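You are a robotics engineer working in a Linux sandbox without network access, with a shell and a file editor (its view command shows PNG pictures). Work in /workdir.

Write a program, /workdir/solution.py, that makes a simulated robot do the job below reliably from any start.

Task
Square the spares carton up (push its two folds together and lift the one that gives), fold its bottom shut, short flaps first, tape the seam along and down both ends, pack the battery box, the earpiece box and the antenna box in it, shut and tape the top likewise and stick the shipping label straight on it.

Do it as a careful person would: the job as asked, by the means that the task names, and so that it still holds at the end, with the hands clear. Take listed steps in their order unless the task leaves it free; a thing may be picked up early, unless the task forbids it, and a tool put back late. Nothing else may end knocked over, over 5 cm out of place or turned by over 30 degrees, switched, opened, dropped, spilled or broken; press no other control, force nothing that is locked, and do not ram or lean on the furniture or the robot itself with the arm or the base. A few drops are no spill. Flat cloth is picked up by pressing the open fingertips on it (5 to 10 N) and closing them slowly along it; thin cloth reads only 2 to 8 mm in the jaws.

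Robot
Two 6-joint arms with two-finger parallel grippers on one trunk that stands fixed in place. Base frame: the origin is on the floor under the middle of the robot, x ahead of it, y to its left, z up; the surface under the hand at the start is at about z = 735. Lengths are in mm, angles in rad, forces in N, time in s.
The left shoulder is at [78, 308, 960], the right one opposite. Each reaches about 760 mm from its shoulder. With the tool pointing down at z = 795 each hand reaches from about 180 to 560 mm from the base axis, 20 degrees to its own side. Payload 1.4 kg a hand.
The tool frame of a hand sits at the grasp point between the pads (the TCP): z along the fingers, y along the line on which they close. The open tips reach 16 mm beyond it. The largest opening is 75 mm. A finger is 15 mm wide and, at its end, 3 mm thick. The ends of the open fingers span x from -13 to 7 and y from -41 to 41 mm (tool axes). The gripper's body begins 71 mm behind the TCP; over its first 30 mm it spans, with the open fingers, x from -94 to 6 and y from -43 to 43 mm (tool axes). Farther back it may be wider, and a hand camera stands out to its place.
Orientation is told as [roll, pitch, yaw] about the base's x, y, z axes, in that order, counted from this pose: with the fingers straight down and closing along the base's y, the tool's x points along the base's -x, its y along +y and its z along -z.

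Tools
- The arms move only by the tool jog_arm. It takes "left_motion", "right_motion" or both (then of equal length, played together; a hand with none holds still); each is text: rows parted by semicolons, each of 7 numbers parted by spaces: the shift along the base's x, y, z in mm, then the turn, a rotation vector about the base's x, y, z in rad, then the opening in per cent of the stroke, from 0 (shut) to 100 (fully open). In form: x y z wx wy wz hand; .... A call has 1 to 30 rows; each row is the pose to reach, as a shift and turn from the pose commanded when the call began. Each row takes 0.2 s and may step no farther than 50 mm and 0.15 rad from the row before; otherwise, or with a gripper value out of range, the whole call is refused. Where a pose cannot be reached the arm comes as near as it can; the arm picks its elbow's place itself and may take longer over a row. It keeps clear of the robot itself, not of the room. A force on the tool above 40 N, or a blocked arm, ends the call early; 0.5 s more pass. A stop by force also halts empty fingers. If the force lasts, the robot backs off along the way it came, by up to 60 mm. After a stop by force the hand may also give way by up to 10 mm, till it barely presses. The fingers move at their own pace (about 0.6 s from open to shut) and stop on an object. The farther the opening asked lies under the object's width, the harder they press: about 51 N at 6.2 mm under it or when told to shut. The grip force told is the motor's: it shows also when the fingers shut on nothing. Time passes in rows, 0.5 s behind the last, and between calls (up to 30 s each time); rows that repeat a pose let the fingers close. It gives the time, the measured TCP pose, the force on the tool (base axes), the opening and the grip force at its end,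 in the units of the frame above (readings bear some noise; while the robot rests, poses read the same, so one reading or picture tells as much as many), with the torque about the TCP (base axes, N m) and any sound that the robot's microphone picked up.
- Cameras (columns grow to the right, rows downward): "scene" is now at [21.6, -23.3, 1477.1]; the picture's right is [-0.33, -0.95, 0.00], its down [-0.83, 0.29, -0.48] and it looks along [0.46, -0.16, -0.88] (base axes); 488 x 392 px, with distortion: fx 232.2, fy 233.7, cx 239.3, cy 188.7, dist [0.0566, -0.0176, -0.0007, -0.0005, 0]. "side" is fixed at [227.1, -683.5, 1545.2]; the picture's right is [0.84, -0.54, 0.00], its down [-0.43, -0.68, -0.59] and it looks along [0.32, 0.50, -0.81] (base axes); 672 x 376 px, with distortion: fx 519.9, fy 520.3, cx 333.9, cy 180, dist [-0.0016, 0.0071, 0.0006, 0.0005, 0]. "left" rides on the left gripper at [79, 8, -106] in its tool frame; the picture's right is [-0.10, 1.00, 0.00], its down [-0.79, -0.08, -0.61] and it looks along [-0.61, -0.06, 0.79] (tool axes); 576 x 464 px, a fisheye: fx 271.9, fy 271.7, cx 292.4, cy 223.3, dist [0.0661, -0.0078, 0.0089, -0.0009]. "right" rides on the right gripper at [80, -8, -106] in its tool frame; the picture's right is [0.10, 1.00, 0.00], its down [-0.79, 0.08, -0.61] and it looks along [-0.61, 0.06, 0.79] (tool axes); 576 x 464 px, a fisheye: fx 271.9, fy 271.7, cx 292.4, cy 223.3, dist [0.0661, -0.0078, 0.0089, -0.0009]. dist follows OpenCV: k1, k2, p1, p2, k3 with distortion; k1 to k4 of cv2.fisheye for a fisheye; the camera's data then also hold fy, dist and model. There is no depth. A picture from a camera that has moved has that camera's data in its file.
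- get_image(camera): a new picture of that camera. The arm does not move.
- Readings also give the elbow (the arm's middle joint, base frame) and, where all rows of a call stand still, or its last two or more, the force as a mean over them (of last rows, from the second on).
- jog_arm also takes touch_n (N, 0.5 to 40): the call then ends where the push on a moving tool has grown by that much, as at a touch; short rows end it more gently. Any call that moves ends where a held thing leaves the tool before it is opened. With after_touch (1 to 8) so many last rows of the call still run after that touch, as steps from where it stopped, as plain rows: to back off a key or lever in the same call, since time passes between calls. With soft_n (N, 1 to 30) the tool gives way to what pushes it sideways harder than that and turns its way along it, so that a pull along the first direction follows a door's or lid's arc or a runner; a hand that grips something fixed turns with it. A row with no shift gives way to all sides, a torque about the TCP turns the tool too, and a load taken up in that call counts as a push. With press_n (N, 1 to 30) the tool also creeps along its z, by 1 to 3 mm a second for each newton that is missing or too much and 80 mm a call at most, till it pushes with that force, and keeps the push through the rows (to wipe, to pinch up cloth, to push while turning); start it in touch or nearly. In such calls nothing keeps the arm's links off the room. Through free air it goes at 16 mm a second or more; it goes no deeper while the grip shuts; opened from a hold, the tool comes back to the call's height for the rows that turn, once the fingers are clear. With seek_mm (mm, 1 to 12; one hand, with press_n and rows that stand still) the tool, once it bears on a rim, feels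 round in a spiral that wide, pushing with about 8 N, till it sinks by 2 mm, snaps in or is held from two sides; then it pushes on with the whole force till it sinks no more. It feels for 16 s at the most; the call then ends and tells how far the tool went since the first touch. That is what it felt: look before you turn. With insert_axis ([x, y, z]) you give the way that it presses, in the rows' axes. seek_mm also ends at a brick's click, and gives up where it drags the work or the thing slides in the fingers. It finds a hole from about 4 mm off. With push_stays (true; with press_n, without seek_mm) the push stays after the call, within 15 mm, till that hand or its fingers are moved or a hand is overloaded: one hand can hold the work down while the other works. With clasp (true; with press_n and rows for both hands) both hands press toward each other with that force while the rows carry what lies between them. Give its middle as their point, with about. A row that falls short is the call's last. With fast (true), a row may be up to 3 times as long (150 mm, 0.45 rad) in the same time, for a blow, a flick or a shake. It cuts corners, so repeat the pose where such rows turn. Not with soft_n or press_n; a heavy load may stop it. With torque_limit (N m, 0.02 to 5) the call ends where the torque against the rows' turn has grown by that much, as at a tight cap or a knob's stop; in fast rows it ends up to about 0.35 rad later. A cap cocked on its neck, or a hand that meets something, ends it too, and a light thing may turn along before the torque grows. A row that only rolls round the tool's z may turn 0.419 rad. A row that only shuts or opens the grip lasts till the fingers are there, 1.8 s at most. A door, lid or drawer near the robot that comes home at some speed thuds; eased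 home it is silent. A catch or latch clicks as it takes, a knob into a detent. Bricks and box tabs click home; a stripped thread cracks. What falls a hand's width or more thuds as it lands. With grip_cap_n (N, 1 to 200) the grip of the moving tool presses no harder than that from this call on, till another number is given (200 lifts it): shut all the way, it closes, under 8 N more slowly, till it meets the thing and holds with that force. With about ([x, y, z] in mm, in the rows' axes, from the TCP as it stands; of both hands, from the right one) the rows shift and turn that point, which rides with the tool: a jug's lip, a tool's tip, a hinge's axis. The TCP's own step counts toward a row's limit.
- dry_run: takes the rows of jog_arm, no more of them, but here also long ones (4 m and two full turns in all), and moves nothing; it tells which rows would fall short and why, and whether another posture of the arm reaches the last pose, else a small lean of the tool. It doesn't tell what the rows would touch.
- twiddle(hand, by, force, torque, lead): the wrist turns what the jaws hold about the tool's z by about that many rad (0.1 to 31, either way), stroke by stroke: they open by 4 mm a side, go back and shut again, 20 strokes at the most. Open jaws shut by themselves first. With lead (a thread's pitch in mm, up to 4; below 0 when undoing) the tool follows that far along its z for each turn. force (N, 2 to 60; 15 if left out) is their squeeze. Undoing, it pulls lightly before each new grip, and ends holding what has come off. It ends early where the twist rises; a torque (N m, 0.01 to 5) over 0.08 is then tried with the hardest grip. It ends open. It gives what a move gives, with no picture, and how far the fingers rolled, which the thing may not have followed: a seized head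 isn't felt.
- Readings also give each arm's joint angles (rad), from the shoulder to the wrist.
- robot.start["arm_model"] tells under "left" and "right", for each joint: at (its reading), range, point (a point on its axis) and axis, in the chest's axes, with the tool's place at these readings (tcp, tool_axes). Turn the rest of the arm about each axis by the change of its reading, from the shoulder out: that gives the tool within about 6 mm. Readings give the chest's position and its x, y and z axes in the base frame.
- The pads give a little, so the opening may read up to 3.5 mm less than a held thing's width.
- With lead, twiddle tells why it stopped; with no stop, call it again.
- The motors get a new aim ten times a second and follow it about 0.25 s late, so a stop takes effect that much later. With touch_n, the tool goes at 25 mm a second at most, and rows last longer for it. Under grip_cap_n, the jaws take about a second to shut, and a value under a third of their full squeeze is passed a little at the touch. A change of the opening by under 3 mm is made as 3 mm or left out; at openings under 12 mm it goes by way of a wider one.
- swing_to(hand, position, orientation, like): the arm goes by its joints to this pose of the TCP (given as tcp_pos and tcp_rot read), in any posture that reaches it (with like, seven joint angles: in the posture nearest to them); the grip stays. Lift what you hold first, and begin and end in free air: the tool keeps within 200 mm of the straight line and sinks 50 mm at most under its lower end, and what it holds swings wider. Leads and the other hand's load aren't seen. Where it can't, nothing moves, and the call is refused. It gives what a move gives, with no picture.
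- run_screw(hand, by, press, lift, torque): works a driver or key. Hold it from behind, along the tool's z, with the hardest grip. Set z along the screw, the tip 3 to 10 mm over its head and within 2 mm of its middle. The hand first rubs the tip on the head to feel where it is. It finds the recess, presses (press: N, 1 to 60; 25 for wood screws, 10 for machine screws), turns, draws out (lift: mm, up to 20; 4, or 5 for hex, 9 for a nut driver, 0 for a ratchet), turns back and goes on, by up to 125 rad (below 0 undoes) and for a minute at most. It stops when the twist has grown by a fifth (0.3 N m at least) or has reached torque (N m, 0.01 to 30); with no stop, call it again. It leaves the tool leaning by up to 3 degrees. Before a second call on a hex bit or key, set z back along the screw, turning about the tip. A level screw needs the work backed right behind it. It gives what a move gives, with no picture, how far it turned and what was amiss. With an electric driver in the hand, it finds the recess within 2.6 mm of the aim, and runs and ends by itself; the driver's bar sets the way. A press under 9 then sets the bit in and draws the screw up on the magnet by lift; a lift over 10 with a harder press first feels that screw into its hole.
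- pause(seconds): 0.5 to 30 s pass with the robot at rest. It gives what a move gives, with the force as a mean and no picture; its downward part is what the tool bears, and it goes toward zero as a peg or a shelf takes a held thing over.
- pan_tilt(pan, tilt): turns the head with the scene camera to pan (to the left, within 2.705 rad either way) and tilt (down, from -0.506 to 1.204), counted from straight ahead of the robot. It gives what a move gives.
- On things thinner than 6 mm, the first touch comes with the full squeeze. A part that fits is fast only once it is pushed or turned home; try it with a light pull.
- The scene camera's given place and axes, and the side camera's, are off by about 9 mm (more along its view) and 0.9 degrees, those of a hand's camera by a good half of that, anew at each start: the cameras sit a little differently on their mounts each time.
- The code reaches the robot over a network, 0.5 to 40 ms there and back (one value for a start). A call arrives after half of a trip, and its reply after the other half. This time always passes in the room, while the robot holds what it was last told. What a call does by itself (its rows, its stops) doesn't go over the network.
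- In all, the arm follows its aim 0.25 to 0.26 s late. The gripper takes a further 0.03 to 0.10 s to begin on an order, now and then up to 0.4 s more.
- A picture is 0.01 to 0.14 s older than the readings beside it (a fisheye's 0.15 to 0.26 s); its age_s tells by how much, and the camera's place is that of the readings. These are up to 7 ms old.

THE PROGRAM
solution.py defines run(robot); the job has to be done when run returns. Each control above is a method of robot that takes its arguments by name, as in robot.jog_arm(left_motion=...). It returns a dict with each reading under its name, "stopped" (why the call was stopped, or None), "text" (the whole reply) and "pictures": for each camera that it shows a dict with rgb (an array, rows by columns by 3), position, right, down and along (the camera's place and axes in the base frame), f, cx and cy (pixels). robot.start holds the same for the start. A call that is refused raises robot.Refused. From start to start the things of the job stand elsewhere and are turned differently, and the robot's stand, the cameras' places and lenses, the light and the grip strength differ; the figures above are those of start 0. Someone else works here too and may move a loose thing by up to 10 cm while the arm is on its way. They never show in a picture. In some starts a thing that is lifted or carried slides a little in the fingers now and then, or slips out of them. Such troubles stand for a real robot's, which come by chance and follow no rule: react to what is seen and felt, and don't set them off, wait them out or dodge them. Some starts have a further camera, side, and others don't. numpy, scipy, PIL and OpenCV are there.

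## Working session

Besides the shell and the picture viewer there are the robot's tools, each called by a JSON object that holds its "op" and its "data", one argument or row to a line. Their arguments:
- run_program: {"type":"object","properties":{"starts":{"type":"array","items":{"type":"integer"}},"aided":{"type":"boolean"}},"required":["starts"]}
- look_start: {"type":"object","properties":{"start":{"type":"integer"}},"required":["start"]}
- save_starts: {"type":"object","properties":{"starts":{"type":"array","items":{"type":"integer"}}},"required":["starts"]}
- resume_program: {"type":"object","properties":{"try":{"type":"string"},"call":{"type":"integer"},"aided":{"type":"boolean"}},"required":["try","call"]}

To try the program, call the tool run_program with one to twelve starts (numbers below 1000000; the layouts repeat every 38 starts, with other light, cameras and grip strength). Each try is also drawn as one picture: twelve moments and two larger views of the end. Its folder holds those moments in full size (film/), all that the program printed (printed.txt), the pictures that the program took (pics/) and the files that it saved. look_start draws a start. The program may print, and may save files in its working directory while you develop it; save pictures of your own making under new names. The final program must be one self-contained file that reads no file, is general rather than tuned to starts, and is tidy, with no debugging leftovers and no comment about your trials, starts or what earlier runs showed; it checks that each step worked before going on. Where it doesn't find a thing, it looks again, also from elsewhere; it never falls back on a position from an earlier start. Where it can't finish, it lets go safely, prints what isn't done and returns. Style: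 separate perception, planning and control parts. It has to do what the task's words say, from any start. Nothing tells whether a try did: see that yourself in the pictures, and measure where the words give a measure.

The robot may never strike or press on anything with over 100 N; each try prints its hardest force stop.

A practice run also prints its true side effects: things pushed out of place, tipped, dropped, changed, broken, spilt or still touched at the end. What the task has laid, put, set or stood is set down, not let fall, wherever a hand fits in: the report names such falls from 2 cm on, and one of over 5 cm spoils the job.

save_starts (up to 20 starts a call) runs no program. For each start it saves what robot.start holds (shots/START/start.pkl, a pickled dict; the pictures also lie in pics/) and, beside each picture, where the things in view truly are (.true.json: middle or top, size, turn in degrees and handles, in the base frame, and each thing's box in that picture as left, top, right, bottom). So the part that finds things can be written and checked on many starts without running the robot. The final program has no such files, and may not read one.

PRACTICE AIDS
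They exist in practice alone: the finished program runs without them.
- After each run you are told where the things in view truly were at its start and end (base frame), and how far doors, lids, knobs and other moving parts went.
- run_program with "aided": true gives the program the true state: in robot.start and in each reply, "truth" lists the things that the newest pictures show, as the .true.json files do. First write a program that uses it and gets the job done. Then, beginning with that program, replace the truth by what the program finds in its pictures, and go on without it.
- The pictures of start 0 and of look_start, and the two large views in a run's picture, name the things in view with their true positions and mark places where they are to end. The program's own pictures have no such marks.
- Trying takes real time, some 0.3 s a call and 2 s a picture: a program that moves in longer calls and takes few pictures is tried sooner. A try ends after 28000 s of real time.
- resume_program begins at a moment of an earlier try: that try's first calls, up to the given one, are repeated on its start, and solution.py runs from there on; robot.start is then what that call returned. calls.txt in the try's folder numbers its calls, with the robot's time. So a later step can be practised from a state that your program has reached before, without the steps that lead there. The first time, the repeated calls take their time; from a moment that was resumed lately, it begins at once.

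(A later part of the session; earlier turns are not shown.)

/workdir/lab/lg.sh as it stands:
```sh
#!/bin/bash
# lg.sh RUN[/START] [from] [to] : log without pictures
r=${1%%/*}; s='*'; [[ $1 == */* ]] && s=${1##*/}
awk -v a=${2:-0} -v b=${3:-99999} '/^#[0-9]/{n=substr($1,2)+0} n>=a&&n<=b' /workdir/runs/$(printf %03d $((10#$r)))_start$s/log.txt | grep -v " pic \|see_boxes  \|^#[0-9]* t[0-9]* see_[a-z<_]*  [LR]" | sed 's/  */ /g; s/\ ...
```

```bash
cd /workdir && export OMP_NUM_THREADS=1 PYTHONPATH=$PYTHONPATH:lab:tmp; python3 lab/flaps3.py 133 | cut -c1-140 | grep -v "^    133/30[23]"; python3 lab/flaps.py 133 | sed 's/ e-\?[0-9]*//g; s/ s0//g' | cut -c1-190; grep -h MEM runs/133_*/log.txt | sort -k2 -n -r | head -3; W=170 lab/lg.sh 133/34 240 292
```

```text
Br 17 angle r z slide x3: mean [ 91  60   3   3 143  68 -53   9 143  68 -53   9] sd [4 3 4 3 3 6 3 6 3 6 3 6]
    133/5 175 27 1 2 [ 97  66  -5   1 141  79 -59  15 141  79 -59  15]
    133/5 167 28 3 2 [ 90  60   5   0 140  74 -54  13 140  74 -54  13]
    133/28 156 28 9 4 [ 91  59   5   2 141  73 -54  15 140  73 -54  16]
    133/34 215 27 7 0 [ 86  58   6   5 140  73 -54  18 139  73 -54  18]
    133/28 164 28 8 3 [ 98  65  -4   3 144  73 -56  11 144  72 -56  11]
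    133/34 223 27 8 1 [ 94  65  -3   3 142  72 -55  11 142  72 -55  11]
Bl 22 angle r z slide x3: mean [ 94  62   1  -4 144  68 -53   2 144  68 -53   2] sd [4 5 4 5 3 5 2 6 3 5 2 6]
    133/28 183 27 -20 -19 [ 99  63  -2  -4 141  79 -58  13 141  79 -58  13]
Ur 14 angle r z slide x3: mean [ 92  60   4   1 146  62 -49   1 146  62 -49   1] sd [4 2 3 3 3 2 3 3 3 2 3 2]
    133/5 425 28 3 2 [ 90  60   6   2 149  64 -51   2 149  64 -51   2]
Ul 19 angle r z slide x3: mean [ 95  63   2  -1 146  64 -50  -1 146  64 -50  -1] sd [4 3 4 3 3 2 4 3 3 3 4 3]
    133/28 434 27 -2 -18 [101  66  -5   3 150  69 -56   3 150  69 -56   3]
    133/28 426 28 -3 -22 [ 92  61   7   2 148  66 -53   2 148  67 -53   2]
133/28 BR 140>83(86) s12 | BR 144>89(91) s8 | BL 140>82(82) s12 | BL 141>83(85) s16 | UR 139>84(87) | UR 139>85(88) | UL 148>90(87) | UL 150>92(80)
3/3015 BR 144>87(90) | BL 140>82(84) s9 | BL 146>89(89) | UR 144>87(89) | UL 143>87(88)
3/3024 BR 143>89(90) s9 | BL 138>81(83) s19 | BL 144>87(86) s12 | UR 148>90(86) | UR 150>91(84) | UL 149>90(82) s1 | UL 151>92(82)
3/3025 BR 144>86(87) s8 | BR 144>89(91) s10 | BL 147>89(89) s-2 | UR 148>90(88) | UL 147>89(82) | UL 149>91(81)
3/3026 BR 148>94(97) | BL 144>87(87) s-1 | BL 146>89(38) | BL 145>89(89) | UR 147>90(92) | UL 143>87(91)
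3/3027 BR 143>95(98) s3 | BL 143>85(87) s4 | BL 145>88(89) s4 | UR 143>87(89) | UL 146>89(89)
3/3028 BR 137>80(82) s14 | BR 147>89(92) | BL 143>87(87) s1 | BL 143>87(87) s7 | UR 146>89(91) | UL 145>88(87) | UL 146>89(84)
3/3029 BR 146>88(91) | BL 143>87(87) | BL 146>89(89) | UR 143>87(89) | UL 145>88(84) | UL 147>89(85)
3/3031 BR 147>93(96) | BL 148>89(90) s-1 | UR 146>88(90) | UL 147>89(87) | UL 149>91(86)
3/3033 BR 147>96(98) s-1 | BL 139>82(85) s16 | BL 146>92(93) s5 | UR 146>88(68) | UR 149>91(91) s-3 | UL 139>84(78) | UL 140>85(84)
133/34 BR 139>82(85) s13 | BR 142>90(93) s8 | BL 141>86(87) s3 | BL 144>91(93) s2 | !!fingertips slipped off t | !!fingertips slipped off t | !!fingertips slipped off t
/133/5 BR 140>83(85) s11 | BR 141>87(89) s12 | BL 145>88(88) s-2 | UR 149>90(92) | UL 145>88(85) | UL 145>88(86)
   MEM 1125 116 see_feeder<survey 13
   MEM 1125 116 see_feeder<survey 13
   MEM 1124 115 see_feeder<survey 13
#240 t458 overfold_flap R[440 -119 880] F[-3 -2 0] | 462 -190 -61.0 B sk-2.3 LRFB 144 85 0 -1
#241 t469 overfold_flap pause 
#242 t472 fold_short_flap R[442 -118 992] F[3 -2 0] | 458 -172 -61.0 B sk-2.3 LRFB 91 88 0 -1
== 4 fold the bottom shut @242 t472 cpu56 real524
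 SEE carton 458 -173 -60.3 B sk-4.1 LRFB 93 93 1 1 | true 456 -169 -61.0 B sk-2.3 LRFB ? 88 0 ?
#245 t482 pinch L[480 -66 1050] F[0 -1 1] w44.5 | 458 -172 -61.0 B sk-2.3 LRFB 91 88 0 -1
#246 t483 pinch L[482 -65 1008] F[-3 2 0] w44.5 
#247 t485 pinch L[482 -66 1007] F[0 -1 2] w2.7 | 452 -176 -60.0 B sk-2.3 LRFB 91 88 0 1
#248 t489 tow L[473 -74 1008] F[0 0 1] w2.7 | 484 -186 -41.0 B sk-2.3 LRFB 91 88 0 1
#249 t491 unpinch L[473 -73 1006] F[0 0 0] w45.2 
#250 t492 unpinch L[446 -49 1044] F[-2 2 -2] w45.2 
== 4 fold the bottom shut @250 t492 cpu58 real544
 SEE carton 484 -186 -40.5 B sk-4.4 LRFB 93 93 1 1 | true 481 -184 -41.0 B sk-2.3 LRFB 91 88 0 ?
#253 t500 fold_long_flap L[489 -75 1046] F[-5 6 -2] | 484 -186 -41.0 B sk-2.3 LRFB 91 88 0 1
#254 t501 fold_long_flap L[488 -73 1021] F[-1 0 12] | 484 -186 -41.0 B sk-2.3 LRFB 89 88 0 -1
#255 t502 fold_long_flap L[460 -105 1015] F[-4 8 10] | 482 -190 -41.0 B sk-2.3 LRFB 88 88 0 22
#256 t503 fold_long_flap L[446 -121 996] F[-3 1 9] | 484 -186 -41.0 B sk-2.3 LRFB 88 89 0 46
#257 t504 fold_long_flap L[433 -120 945] F[2 -3 8] | 484 -186 -42.0 B sk-2.1 LRFB 90 90 0 90
#258 t507 fold_long_flap L[436 -133 946] F[-4 3 12] 
#259 t514 fold_long_flap pause 
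#260 t516 fold_long_flap L[450 -122 1048] F[2 -6 2] | 484 -186 -42.0 B sk-2.1 LRFB 88 89 0 53
== 4 fold the bottom shut @260 t516 cpu60 real566
 SEE carton 484 -186 -41.1 B sk-4.5 LRFB 93 92 1 54 | true 482 -185 -42.0 B sk-2.1 LRFB 88 89 0 ?
#263 t525 fold_long_flap L[344 -214 1051] F[-1 2 1] | 484 -186 -42.0 B sk-2.1 LRFB 88 89 0 53
#264 t526 fold_long_flap L[338 -213 1020] F[-3 3 10] | 483 -187 -42.0 B sk-2.1 LRFB 88 89 -0 53
#265 t528 fold_long_flap L[369 -180 1011] F[-2 0 10] | 488 -182 -42.0 B sk-1.9 LRFB 88 89 24 53
#266 t529 fold_long_flap L[382 -165 992] F[3 -1 8] | 485 -185 -42.0 B sk-1.8 LRFB 89 89 47 53
#267 t530 fold_long_flap L[374 -159 962] F[2 -4 8] | 490 -179 -42.0 B sk-2.3 LRFB 89 89 60 53
#268 t533 fold_long_flap L[350 -110 848] F[2 -4 -1] | 528 -148 -56.0 B sk-1.1 LRFB 88 88 31 53
!! Trouble: the fingertips slipped off the front flap.
#269 t535 let_go L[350 -111 853] F[0 -1 0] | 530 -146 -57.0 B sk-1.1 LRFB 88 88 31 53
#270 t536 free L[332 -97 895] F[3 -3 0] 
#271 t538 free L[324 -91 966] F[0 1 -2] 
#272 t541 free L[327 375 1010] F[0 0 -1] | 529 -145 -57.0 B sk-1.1 LRFB ? 88 31 ?
== 4 fold the bottom shut @272 t541 cpu62 real585
 SEE carton 528 -146 -56.5 B sk-4.1 LRFB 93 92 32 54 | true 529 -145 -57.0 B sk-1.1 LRFB ? 88 31 ?
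#274 t546 fold_long_flap L[392 -153 1048] F[1 0 2] | 530 -146 -57.0 B sk-1.1 LRFB 88 88 31 53
#275 t547 fold_long_flap L[374 -130 940] F[1 -2 3] 
#276 t548 fold_long_flap L[406 -112 936] F[-9 2 1] | 547 -148 -63.0 B sk0.1 LRFB 88 87 33 52
#277 t549 fold_long_flap L[407 -113 939] F[-6 -1 2] | 550 -148 -62.0 B sk0.5 LRFB 88 87 34 52
#278 t550 fold_long_flap L[406 -109 930] F[-2 -4 7] | 548 -149 -62.0 B sk0.6 LRFB 88 87 37 52
#279 t552 fold_long_flap L[409 -110 921] F[-10 1 11] | 548 -149 -62.0 B sk0.6 LRFB 88 87 32 52
!! Trouble: the fingertips slipped off the front flap.
#280 t554 let_go L[406 -112 926] F[-1 2 0] 
#281 t555 free L[407 -78 959] F[1 -1 0] | 546 -148 -63.0 B sk0.6 LRFB 88 87 31 52
#282 t557 free L[405 -68 1034] F[-4 1 -2] 
#283 t559 free L[326 374 1010] F[2 -1 1] | 545 -149 -63.0 B sk0.6 LRFB ? 87 31 ?
== 4 fold the bottom shut @283 t559 cpu63 real604
 SEE carton 544 -149 -62.5 B sk-3.0 LRFB 93 92 32 54 | true 545 -149 -63.0 B sk0.6 LRFB ? 87 31 ?
#285 t564 fold_long_flap L[408 -143 1047] F[-5 4 -2] | 546 -148 -63.0 B sk0.6 LRFB 88 87 31 52
#286 t566 fold_long_flap L[395 -125 944] F[0 -1 1] 
#287 t567 fold_long_flap L[426 -113 949] F[-5 0 3] | 567 -150 -56.0 B sk0.6 LRFB 88 87 36 52
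#288 t568 fold_long_flap L[430 -115 951] F[-8 1 3] | 572 -149 -54.0 B sk0.6 LRFB 88 87 37 52
#289 t569 fold_long_flap L[421 -114 935] F[-6 -4 8] | 564 -151 -56.0 B sk0.5 LRFB 88 87 41 52
#290 t571 fold_long_flap L[424 -119 930] F[-8 1 14] | 564 -151 -56.0 B sk0.5 LRFB 88 87 32 52
!! Trouble: the fingertips slipped off the front flap.
== END @290 t571 cpu65 real620
```

```bash
cd /workdir && export OMP_NUM_THREADS=1 PYTHONPATH=$PYTHONPATH:lab:tmp && lab/sum.sh 133 | grep ^3033 | cut -c1-600; W=175 lab/lg.sh 133/3033 272 300; awk '/^class Taping/,/^def run/' src/job.py; awk '/def tape\(/,/def turn_over/' src/job.py
```

```text
3033: @0 | 1@66 @75 | 2@77 @87 @98 @109 @142 | 3@145 @152 | 4@154 @163 @174 @182 @190 @200 @210 | 5@212 @266 [the tape tore.] @311 @369 @428 @488 | 6@493 @506 @535 | 7@539 @560 @596 @616 | 8@616 @626 @636 @647 @655 @663 @673 @683 | 9@685 @740 | 10@745 @760 | 11@771 @781 END @783 t1524 real1834
 SEE gun 519 -576 33.2 | true 508 -575 33.0
#274 t555 take_gun R[476 -612 827] F[5 -6 0] w45.1 
#276 t557 take_gun R[475 -612 757] F[-5 5 1] w45.1 | 485 -161 -40.0 B sk-0.8 LRFB ? 90 ? ?
#277 t559 take_gun R[475 -612 756] F[-1 0 1] w21.8 
#278 t560 take_gun R[477 -611 778] F[1 0 -5] w21.8 
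#279 t561 tape R[478 -611 837] F[-3 3 -5] w21.8 | 485 -161 -40.0 B sk-0.8 LRFB ? 90 90 ?
#280 t564 hold_seam L[399 -109 1018] F[-2 3 -2] w74.8 | 486 -161 -40.0 B sk-0.8 LRFB 90 90 90 90
#282 t566 hold_seam L[399 -111 944] F[-2 2 8] w74.8 | 481 -160 -40.0 B sk-0.8 LRFB 90 90 90 90
#283 t568 hold_seam L[396 -111 935] F[-1 1 18] w74.8 | 480 -160 -40.0 B sk-0.8 LRFB 90 90 90 90
 MEM 204 132 sight 284
#284 t576 sight R[566 -230 1147] F[6 -2 -2] w21.8 
#285 t577 sight R[551 -209 1162] F[6 0 -1] w21.8 
 ROLLER read [107. 6.5 55.1] seen [103.2 -5.5 50.5] true [94.8 -6.4 51.4] [13.1 0.3 2.4]
#288 t580 move R[602 -258 1061] F[2 -1 -1] w21.8 
 aim [161.5 -54. 14. ] read [167. -7. -48.] F [0. 1. -1.] true [165. 1. -50.] [13. 4. 3.] 
#289 t581 move R[592 -251 1051] F[6 -1 -3] w21.8 
 aim [152.5 -54. 14. ] read [152. -9. -58.] F [-0. -0. 0.] true [152. -0. -61.] [13. 4. 2.] 
#290 t582 move R[576 -236 1057] F[1 -4 -7] w21.8 | 470 -157 -40.0 B sk-0.8 LRFB 90 90 90 90
 aim [136.5 -52. 14. -6.5] read [123. -6. -53.] F [-5. 0. -1.] true [140. 5. -54.] [12. 4. 3.] 
#292 t584 move R[574 -232 1073] F[3 -4 -6] w21.8 
 aim [136.5 -30. 15. -6.5] read [123. -8. -36.] F [-6. -0. 0.] true [138. 4. -38.] [13. 3. 3.] 
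#294 t585 move R[573 -232 1095] F[3 -3 -6] w21.8 {'heard': 'rip'} 
 aim [136.5 -12. 15. -6.5] read [121. -9. -15.] F [-6. 1. 0.] true [134. 3. -16.] [12. 3. 3.] rip
#296 t586 move R[573 -231 1100] F[3 -4 -5] w21.8 | 468 -157 -40.0 B sk-0.8 LRFB 90 90 90 90
 aim [136.5 -8. 15. -6.5] read [121. -7. -9.] F [-6. 0. 0.] true [134. 5. -11.] [12. 3. 1.] 
#297 t589 move R[531 -193 1123] F[4 -1 2] w21.8 {'heard': 'snap, rip'} | 484 -162 -40.0 B sk-0.8 LRFB 90 90 90 90
 aim [111. 17. 26. 0. 3.] read [105. -4. 19.] F [0. 1. -3.] true [100. 3. 18.] [24. 3. 3.] snap, rip
!! Trouble: the tape tore.
#298 t591 let_go L[403 -112 948] F[1 -1 1] w74.8 R[532 -193 1125] F[-1 0 -6] w21.8 
#299 t592 free L[403 -112 947] F[0 0 2] w74.8 
#300 t594 free L[368 -85 965] F[3 -2 0] w74.8 
 MEM 133 133 free 301
class Taping:
    """One run of the gun: up the right end, along the seam and down the left end, where the blade cuts the tape.

    A station is the roller's place along the seam and above the rim, the gun's lean, and its push along a and down.
    The roller cannot be seen on the right end, so runs that follow a miss climb it a little aside and higher.
    """
    WALL, TOP = HALF_LONG + ROLLER_RADIUS, 4 + ROLLER_RADIUS

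    def __init__(self, job, aside):
        self.job, self.arms, self.grasp, self.aside, self.lead = job, job.arms, job.grasp, aside, ZERO
        self.carton = replace(job.carton, rim=job.carton.rim + job.misreading)
        self.low = -52 if job.carton.rim == RIM_BOTTOM_UP else -40

    def place(self, along, up, lean, push=0.0, down=0.0):
        """Where the roller is to be read: under a push, the wrist bends aside by more than its motors tell."""
        return vec(along, -2.5 - 0.25 * push, up) + self.aside * (along > HALF_LONG)

    def aim(self, along, up, lean, push=0.0, down=0.0):
        """A carton that has given way to the roller is pushed the less for it."""
        push = min(push + 0.11 * max(-self.job.carton.local(self.carton.origin)[0] - 3, 0), 0) if push < -1 else push
        along, across, up = self.place(along, up, lean, push) + self.lead
        return roller_aim(self.carton, self.grasp, along, up, lean, across, push * self.carton.a - down * EZ)

    def roller(self):
        return self.carton.local(self.arms.point('right', (Gun.ROLLER - Gun.GRIP) @ self.grasp))

    def move(self, *stations, step=8):
        """Goes through stations and tells what was heard. The next move makes up for the roller's drift."""
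        self.arms.sounds = ''
        self.arms.go(step=step, turn=0.05, rise=2.5, right=[self.aim(*station) for station in stations])
        self.job.check_gun()
        free = np.abs(self.arms.aims['right'].push @ self.carton.R) < 2
        self.lead = np.clip(self.lead + 0.6 * free * self.miss(stations[-1]), -25, vec(25 * free[2], 25, 25))
        return self.arms.sounds

    def miss(self, station):
        return self.place(*station) - self.roller()

    def check(self, station):
        if norm(self.miss(station)) > 40 or self.miss(station)[2] > 18:
            raise Failed('the roller does not bear on the carton')

    def sight(self):
        """Finds how far the roller really is to the side of the seam, as the gun sags in the fingers."""
        self.arms.travel('right', self.aim(90, 51, 14))
        self.job.check_gun()
        self.see_seam()
        (p, R), expected, across = self.arms.pose('right'), self.carton.world(self.roller()), self.carton.b
        seen = self.job.eyes.search(lambda picture: find_roller(picture, expected, R @ self.grasp.T), hands=())
        if seen is None:
            raise Failed('the roller was not found')
        seen = expected + (seen - expected) @ across * across
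        self.grasp = self.grasp @ Rotation.align_vectors([(expected - p) @ R], [(seen - p) @ R])[0].as_matrix()

    def see_seam(self):
        self.carton = self.carton.put(find_again(self.job.eyes.picture(), self.job.carton.put(self.carton)))

    def settle(self, *stations):
        """Goes through stations and stays at the last till the roller is on the seam, as the carton may give way."""
        self.move(*stations)
        for _ in range(2):
            self.see_seam()
            if abs(self.miss(stations[-1])[1]) < 5:
                break
            self.move(stations[-1])
        self.check(stations[-1])

    def climb(self):
        wall, low = self.WALL, self.low - 2
        self.move((wall + 30, 51, 14), (wall + 25, low, 14), step=20)
        self.move((wall + 16, low, 14))
        self.settle((wall + 3, low, 14), (wall, self.low, 14, -6.5))
        for up in (-30, -12):
            self.settle((wall, up, 15, -6.5))
        if self.roller()[2] < -11:
            self.move((wall, -8, 15, -6.5))

    def land(self):
        """Lifts the roller over the edge; higher and farther in if it catches there. Too far in, the tape tears."""
        job, stations = self.job, [(self.WALL, -8, 16), (self.WALL + 3, 26, 20)]
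        for along, up in (111, 0), (103, 7), (96, 14):
            if 'snap' in self.move(*stations, (along + 3, 28 + up, 24), (along, self.TOP + up, 26, 0, 3)):
                raise Failed('the tape tore')
            if self.roller()[0] < along + 3:
                break
            stations = []
        self.carton = replace(self.carton, rim=self.carton.rim + np.clip(self.roller()[2] - self.TOP, -12, 20))
        job.misreading = np.clip(self.carton.rim - job.carton.rim, -12, 2)
        self.settle((along - 4, self.TOP, 26, 0, 7))

    def cross(self, *places):
        for along in places:
            station = along, self.TOP, np.interp(along, (-100, 50, 115), (42, 35, 26)), -0.5, 7.5
            self.move(station)
            self.check(station)

    def descend(self):
        wall = -self.WALL
        for along in (-112, -128, -140, -152):
            self.move((along, self.TOP, 42, 0, 6.5))
            if self.roller()[2] < -3:
                break
        self.lead = 6 * EY
        self.move((wall - 6, -18, 43))
        self.move((wall - 3, -18, 43))
        for station in (wall, -20, 43, 6.5, 1.5), (wall, -34, 44, 6.5, 1), (wall, self.low, 44, 6.5, 1):
            self.move(station)
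            self.check(station)
        for lean in range(41, 25, -3):
            if 'snap' in self.move((wall, self.low, lean, 6.5, 1)):
                break
        self.move((wall, self.low, lean), (wall - 25, self.low + 4, 35), step=15)

    def run(self):
        arms, a, b = self.arms, self.carton.a, self.carton.b
        way = workable(side_holding_way(self.job.carton, arms.obstacles('carton')), 'hold the carton')
        self.sight()
        self.climb()
        self.land()
        self.cross(90, 50)
        p = arms.aims['left'].p
        arms.go(left=[Aim(p - 20 * a, push=ZERO), Aim(p + 25 * EZ - 80 * a + 30 * b)])
        arms.travel('left', Aim(way.p[2] + 60 * EZ + 90 * b - 40 * a, way.R[2], 0))
        self.see_seam()
        self.cross(10, -35, -80)
        arms.go(left=[Aim(way.p[2] + 40 * EZ + 30 * b), way.aim(2), way.aim(2, push=-22 * EZ)])
        self.descend()
        arms.go(left=[Aim(push=ZERO), Aim(way.p[2] + 30 * EZ + 40 * b)])
        arms.rest(['left'])
        self.move((-self.WALL - 35, 50, 35), step=15)


def run(robot):
    def tape(self):
        ajar = replace(self.carton, front=52, back=52), {side: (10, 52) for side in self.unfolded}
        carton, spot = self.see_carton(ajar, (self.carton.shut(), {})), self.layout.taping[self.carton.rim]
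        self.unfolded = set()
        if carton.front > 80 and self.is_taped():
            return True
        if not self.fold_long_flaps():
            return False
        if not self.layout.suits_taping(carton):
            return self.drag_carton(spot)
        way = gun_way(self.see_gun(), self.arms.around('right', 'gun'))
        if way.score < 0.15 and not self.move_gun(self.layout.ready, 6):
            return False
        self.take_gun(way)
        self.arms.go(right=Aim(self.arms.aims['right'].p + 60 * EZ))
        self.check_gun()
        self.hold_seam()
        self.tries += 1
        Taping(self, vec((0, 6, 2), ZERO, (0, -6, 0))[self.tries % 3]).run()
        self.put_gun_back()

    def is_taped(self):
        """The head sees the seam and the left end; the right hand has to look at the right end."""
        carton, picture, edge = self.carton, self.eyes.picture(), HALF_LONG - 8
        if (taped_share(picture, carton, (-edge, 0, 4), (edge, 0, 4)) < 0.94
                or taped_share(picture, carton, (-HALF_LONG, 0, -6), (-HALF_LONG, 0, -38)) < 0.85):
            return False
        picture = self.eyes.look_at('right', carton.at(HALF_LONG, 0, -25), carton.a, 200, 0.8)
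        carton = find_again(picture, carton)
        return taped_share(picture, carton, (HALF_LONG, 0, -6), (HALF_LONG, 0, -38)) > 0.85

    def hold_seam(self):
        way = workable(seam_holding_way(self.carton, self.arms.obstacles('carton')), 'hold the long flaps')
        self.arms.travel('left', way.aim(0, 100))
        self.eyes.confirm('carton')
        self.unfolded.update(LONG_FLAPS)
        self.arms.go(step=12, left=[way.aim(1, push=-3 * EZ), way.aim(2, push=-8 * EZ)])
        if self.arms.point('left')[2] > self.carton.rim - 15:
            self.arms.go(left=Aim(push=-22 * EZ))
        if not -15 < self.arms.point('left')[2] - self.carton.rim < 30:
            raise Failed('the long flaps are not held flat')
        self.things['carton'], self.unfolded = self.carton.shut(), set()

    # Turning the carton over ------------------------------------------------------------------------------------------

    def turn_over(self):
```

```bash
cd /workdir && wc -l src/*.py && grep -n "^def \|^class " src/perception.py | sed -n 1,120p
```

```text
   219 src/control.py
    93 src/eyes.py
   271 src/geometry.py
   860 src/job.py
   528 src/perception.py
   854 src/planning.py
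   252 src/things.py
  3077 total
8:def first_hits(start, rays, faces):
19:def marked(faces, marks):
25:class Camera:
56:class Picture:
241:class Seeming:
260:def find_mount(picture):
272:def carried(data, read, true):
279:def trace_flat(picture, flat):
308:def find_fingertip(pictures, expected):
320:def fit_arm(hand, views, flat):
351:def find_table(picture):
366:def find_leaflet(picture, table):
381:def find_box(picture, guess, reach, table):
395:def is_hidden(picture, thing, screen):
401:def find_feeder(picture, guess, reach, table):
411:def find_gun(picture, guess, reach, yaws, table):
418:def find_flat(picture, guess, reach, yaws, table):
436:def find_carton(picture, guess, reach, turn, table, doubts):
455:def find_again(picture, carton):
461:def has_moved(picture, thing, table):
473:def find_label(picture, carton):
482:def taped_share(picture, carton, start, end):
489:def find_roll(picture, carton):
497:def is_inside(picture, carton, name):
503:def find_likeliest(picture, guesses, turn, table):
513:def find_roller(picture, roller, axes):
```

```bash
cd /workdir && grep -h MEM runs/133_*/log.txt | sort -k2 -n -r | head -20; cat tmp/mem.py; cat lab/hook.py
```

```text
   MEM 1125 116 see_feeder<survey 13
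   MEM 1125 116 see_feeder<survey 13
   MEM 1124 115 see_feeder<survey 13
   MEM 1124 115 see_feeder<survey 13
   MEM 1124 115 see_feeder<survey 13
   MEM 1124 115 see_feeder<survey 13
   MEM 1124 115 see_feeder<survey 13
   MEM 1124 115 see_feeder<survey 13
   MEM 1124 115 see_feeder<survey 13
   MEM 1124 115 see_feeder<survey 13
   MEM 1124 115 see_feeder<survey 13
   MEM 1124 115 see_feeder<survey 13
   MEM 504 180 meet_folds<raise_wall 104
   MEM 491 180 grip_box<slide_box 82
   MEM 484 180 grip_box<slide_box 82
   MEM 478 180 grip_box<slide_box 82
   MEM 476 180 grip_box<slide_box 82
   MEM 469 180 grip_box<slide_box 93
   MEM 469 128 grip_box<slide_box 82
   MEM 468 180 drag<slide_box 93
from vv import *
import hook,time
E=eyes('130/3021'); j=job_at('130/3021',75); 
def t(name,f):
    hook.peak(); t0=time.process_time(); r=f(); print(name,hook.peak(),'%.1fs'%(time.process_time()-t0)); return r
print(hook.peak())
flat=j.things['carton']; table=j.things['table']
t('aims',lambda:list(viewing_aims('left',flat,j.arms.around('left'))))
e=[e for e in E.values() if e['cam']=='left'][0]; P=pic(e)
t('trace',lambda:trace_flat(P,flat))
fixed=j.arms.obstacles('table','gun','carton',*BOX_SIZES)
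t('layout',lambda:Layout(table,fixed,j.things['gun'],flat))
import pickle,os,sys,time,traceback,glob,io,numpy as np
import sol as S
from tru import *
np.set_printoptions(precision=1,suppress=True,linewidth=200)
_f=None
def log(*a):
    global _f
    if _f is None: _f=open('log.txt','a')
    print(*a,file=_f,flush=True)
KNOWN=('stops so far','stopped','text','t','truth','pictures','chest position','chest axes','head pan, tilt')
def caller():
    f=sys._getframe(2); names=[]
    while f:
        if type(f.f_locals.get('self')).__name__ in('Job','Taping') and f.f_code.co_name not in('repeat','<lambda>'): names.append(f.f_code.co_name)
        f=f.f_back
    return '<'.join(names[:2])
def peak():
    except OSError: pass
    return [int(st[k].split()[0])//1024 for k in('VmHWM','VmRSS')]
class Spy:
    def __init__(s,robot):
        s._r=robot; s.start=robot.start; s.Refused=robot.Refused; s.n=0; s.T={}; s.all={}; s.hist=open('hist.pkl','ab'); s.said=''; s.job=None; s.t=0; s.heard=''
        s._t(robot.start)
    def _t(s,r):
        if r.get('truth'): s.T={t['name']:t for t in r['truth']}; s.all.update(s.T)
    def __getattr__(s,name):
        f=getattr(s._r,name)
        def g(**kw):
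            s.n+=1; who=caller(); m=peak()
            if m[0]>m[1]+40 or s.n%100==1: log('   MEM',*m,who,s.n)
            try: r=f(**kw)
            except s.Refused as e:
                log('#%d %s REFUSED %s'%(s.n,name,e)); raise
            s._t(r); s.t=r.get('t',s.t)
            pickle.dump((s.n,name,kw,{k:v for k,v in r.items() if k not in('pictures','text')},who),s.hist); s.hist.flush()
            if name=='get_image': log('#%d'%s.n,who,'pic',kw['camera']); return r
            if name=='pan_tilt': return r
            hs=[h for h in S.HANDS if h+'_motion' in kw or kw.get('hand')==h]
            ex={k:v for k,v in r.items() if k not in KNOWN and not any(k==h+x for h in S.HANDS for x in('_tcp_pos','_tcp_rot','_wrist_force','_torque','_width','_grip_force','_joint angles','_elbow','_mean force'," joints allow a turn about the tool's z of"))}
            now=show(true_carton(S,s.T)) if s.T else ''
            log('#%d t%.0f'%(s.n,s.t),who,name if name!='jog_arm' else '',*['%s%s F%s w%.1f'%(h[0].upper(),np.array(r[h+'_tcp_pos']).round().astype(int),np.array(r[h+'_wrist_force']).round().astype(int),r[h+'_width']) for h in hs],'STOP '+str(r['stopped']) if r.get('stopped') else '',ex or '','| '+now if now!=s.said else '')
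            s.said=now
            return r
        return g
class P(pickle.Pickler):
    def persistent_id(s,o): return 'robot' if isinstance(o,Spy) else None
def records(run,robot=None):
    class U(pickle.Unpickler):
        def persistent_load(s,k): return robot
    f=open('/workdir/runs/'+run+'/keep.pkl','rb')
    while True:
        try: yield U(f).load()
        except EOFError: return
S.Job0=S.Job
class Stop(BaseException): pass
def run(robot,resume=None,upto=99,extra=None,fallback=False,fine=None,turns=999,sets={}):
    vars(S).update(sets)
    spy=Spy(robot); first=0; t0=time.time()
    if resume:
        n,first,job=[k for k in records(resume[0],spy) if k[0]==resume[1]][-1]; spy.n=n
        S.FLAWS.update(getattr(job,'flaws',{}))
        for k,v in dict(overfolded=['left','right']*2*(first in(5,9)),carried=None,unchecked=None,tries=0,effort=1.0,misreading=-6.0,jammed=False).items(): vars(job).setdefault(k,v)
        job.packed=set(job.packed)
        vars(job.eyes).setdefault('shades',{})
        if 'left_tcp_pos' in robot.start: job.arms.state=robot.start
    else: job=S.Job(spy)
    spy.job=job; eyes=open('eye.pkl','ab')
    said=[]
    def say(*a):
        log('!!',*a); said.append(a[0][:40])
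        if len(said)<4: print('#%d'%spy.n,' '.join(a)[:90])
        if said[-3:]==[said[-1]]*3: raise Stop
    S.print=say
    find,picture,hand_picture=S.Eyes.note,S.Eyes.picture,S.Eyes.hand_picture
    def find2(s,name,*a,**k):
        try: t=find(s,name,*a,**k)
        except S.Failed:
            t=true_thing(S,spy.all,name)
            if not fallback or t is None or isinstance(t,str): raise
            if isinstance(t,S.Carton): t=S.replace(t,skew=0,**{f:getattr(s.arms.things[name],f,0) for f in S.SIDES if getattr(t,f)==-99})
            s.arms.things[name]=t; log('!! FALLBACK',name)
        log('   SEE',name,show(t),'| true',show(true_thing(S,spy.T,name))); return t
    def keep(f,cam):
        def g(s,*a,**k):
            p=f(s,*a,**k); pickle.dump(dict(n=spy.n,cam=cam or a[0],who=caller(),arms=p.arms,mount=s.mounts.get(cam or a[0]),flaws=dict(S.FLAWS),data={k:v for k,v in p.data.items() if k!='rgb'},things=dict(s.arms.things),truth=spy.T,
               state={k:v for k,v in s.arms.state.items() if k not in('pictures','text','truth')},grasp=job.grasp),eyes); eyes.flush(); return p
        return g
    S.Eyes.note,S.Eyes.picture,S.Eyes.hand_picture=find2,keep(picture,'scene'),keep(hand_picture,None)
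    import extras; extras.patch(S,spy,job,log)
    if fine: extras.fine(S,spy,log,*fine)
    if getattr(S,"PATCH",None): getattr(extras,S.PATCH)(S,spy,log)
    count=[0]
    if extra: return getattr(extras,extra)(S,spy,job,log)
    plan=job.plan; keepf=open('keep.pkl','ab')
    def wrap(i,what,step):
        def g():
            count[0]+=1
            if i>upto or count[0]>turns: raise Stop
            job.flaws=dict(S.FLAWS); P(keepf).dump((spy.n,i,job)); keepf.flush()
            log('== %d %s @%d t%.0f cpu%.0f real%.0f'%(i,what,spy.n,spy.t,time.process_time(),time.time()-t0)); return step()
        return g
    steps=[(what,wrap(i,what,step),turns) for i,(what,step,turns) in enumerate(plan())][first:]
    S.Job.plan=lambda s:steps
    class J:
        def __new__(c,r): return job
    S.Job=J
    job.__class__=S.Job0; S.Job0.__qualname__='Job0'
    try: S.run(spy)
    except Stop: pass
    except Exception: log(traceback.format_exc()); print(traceback.format_exc()[-700:])
    if robot.__class__.__name__!='Fake': robot.pan_tilt(pan=2.6,tilt=0)
    log('== END @%d t%.0f cpu%.0f real%.0f'%(spy.n,spy.t,time.process_time(),time.time()-t0))
```

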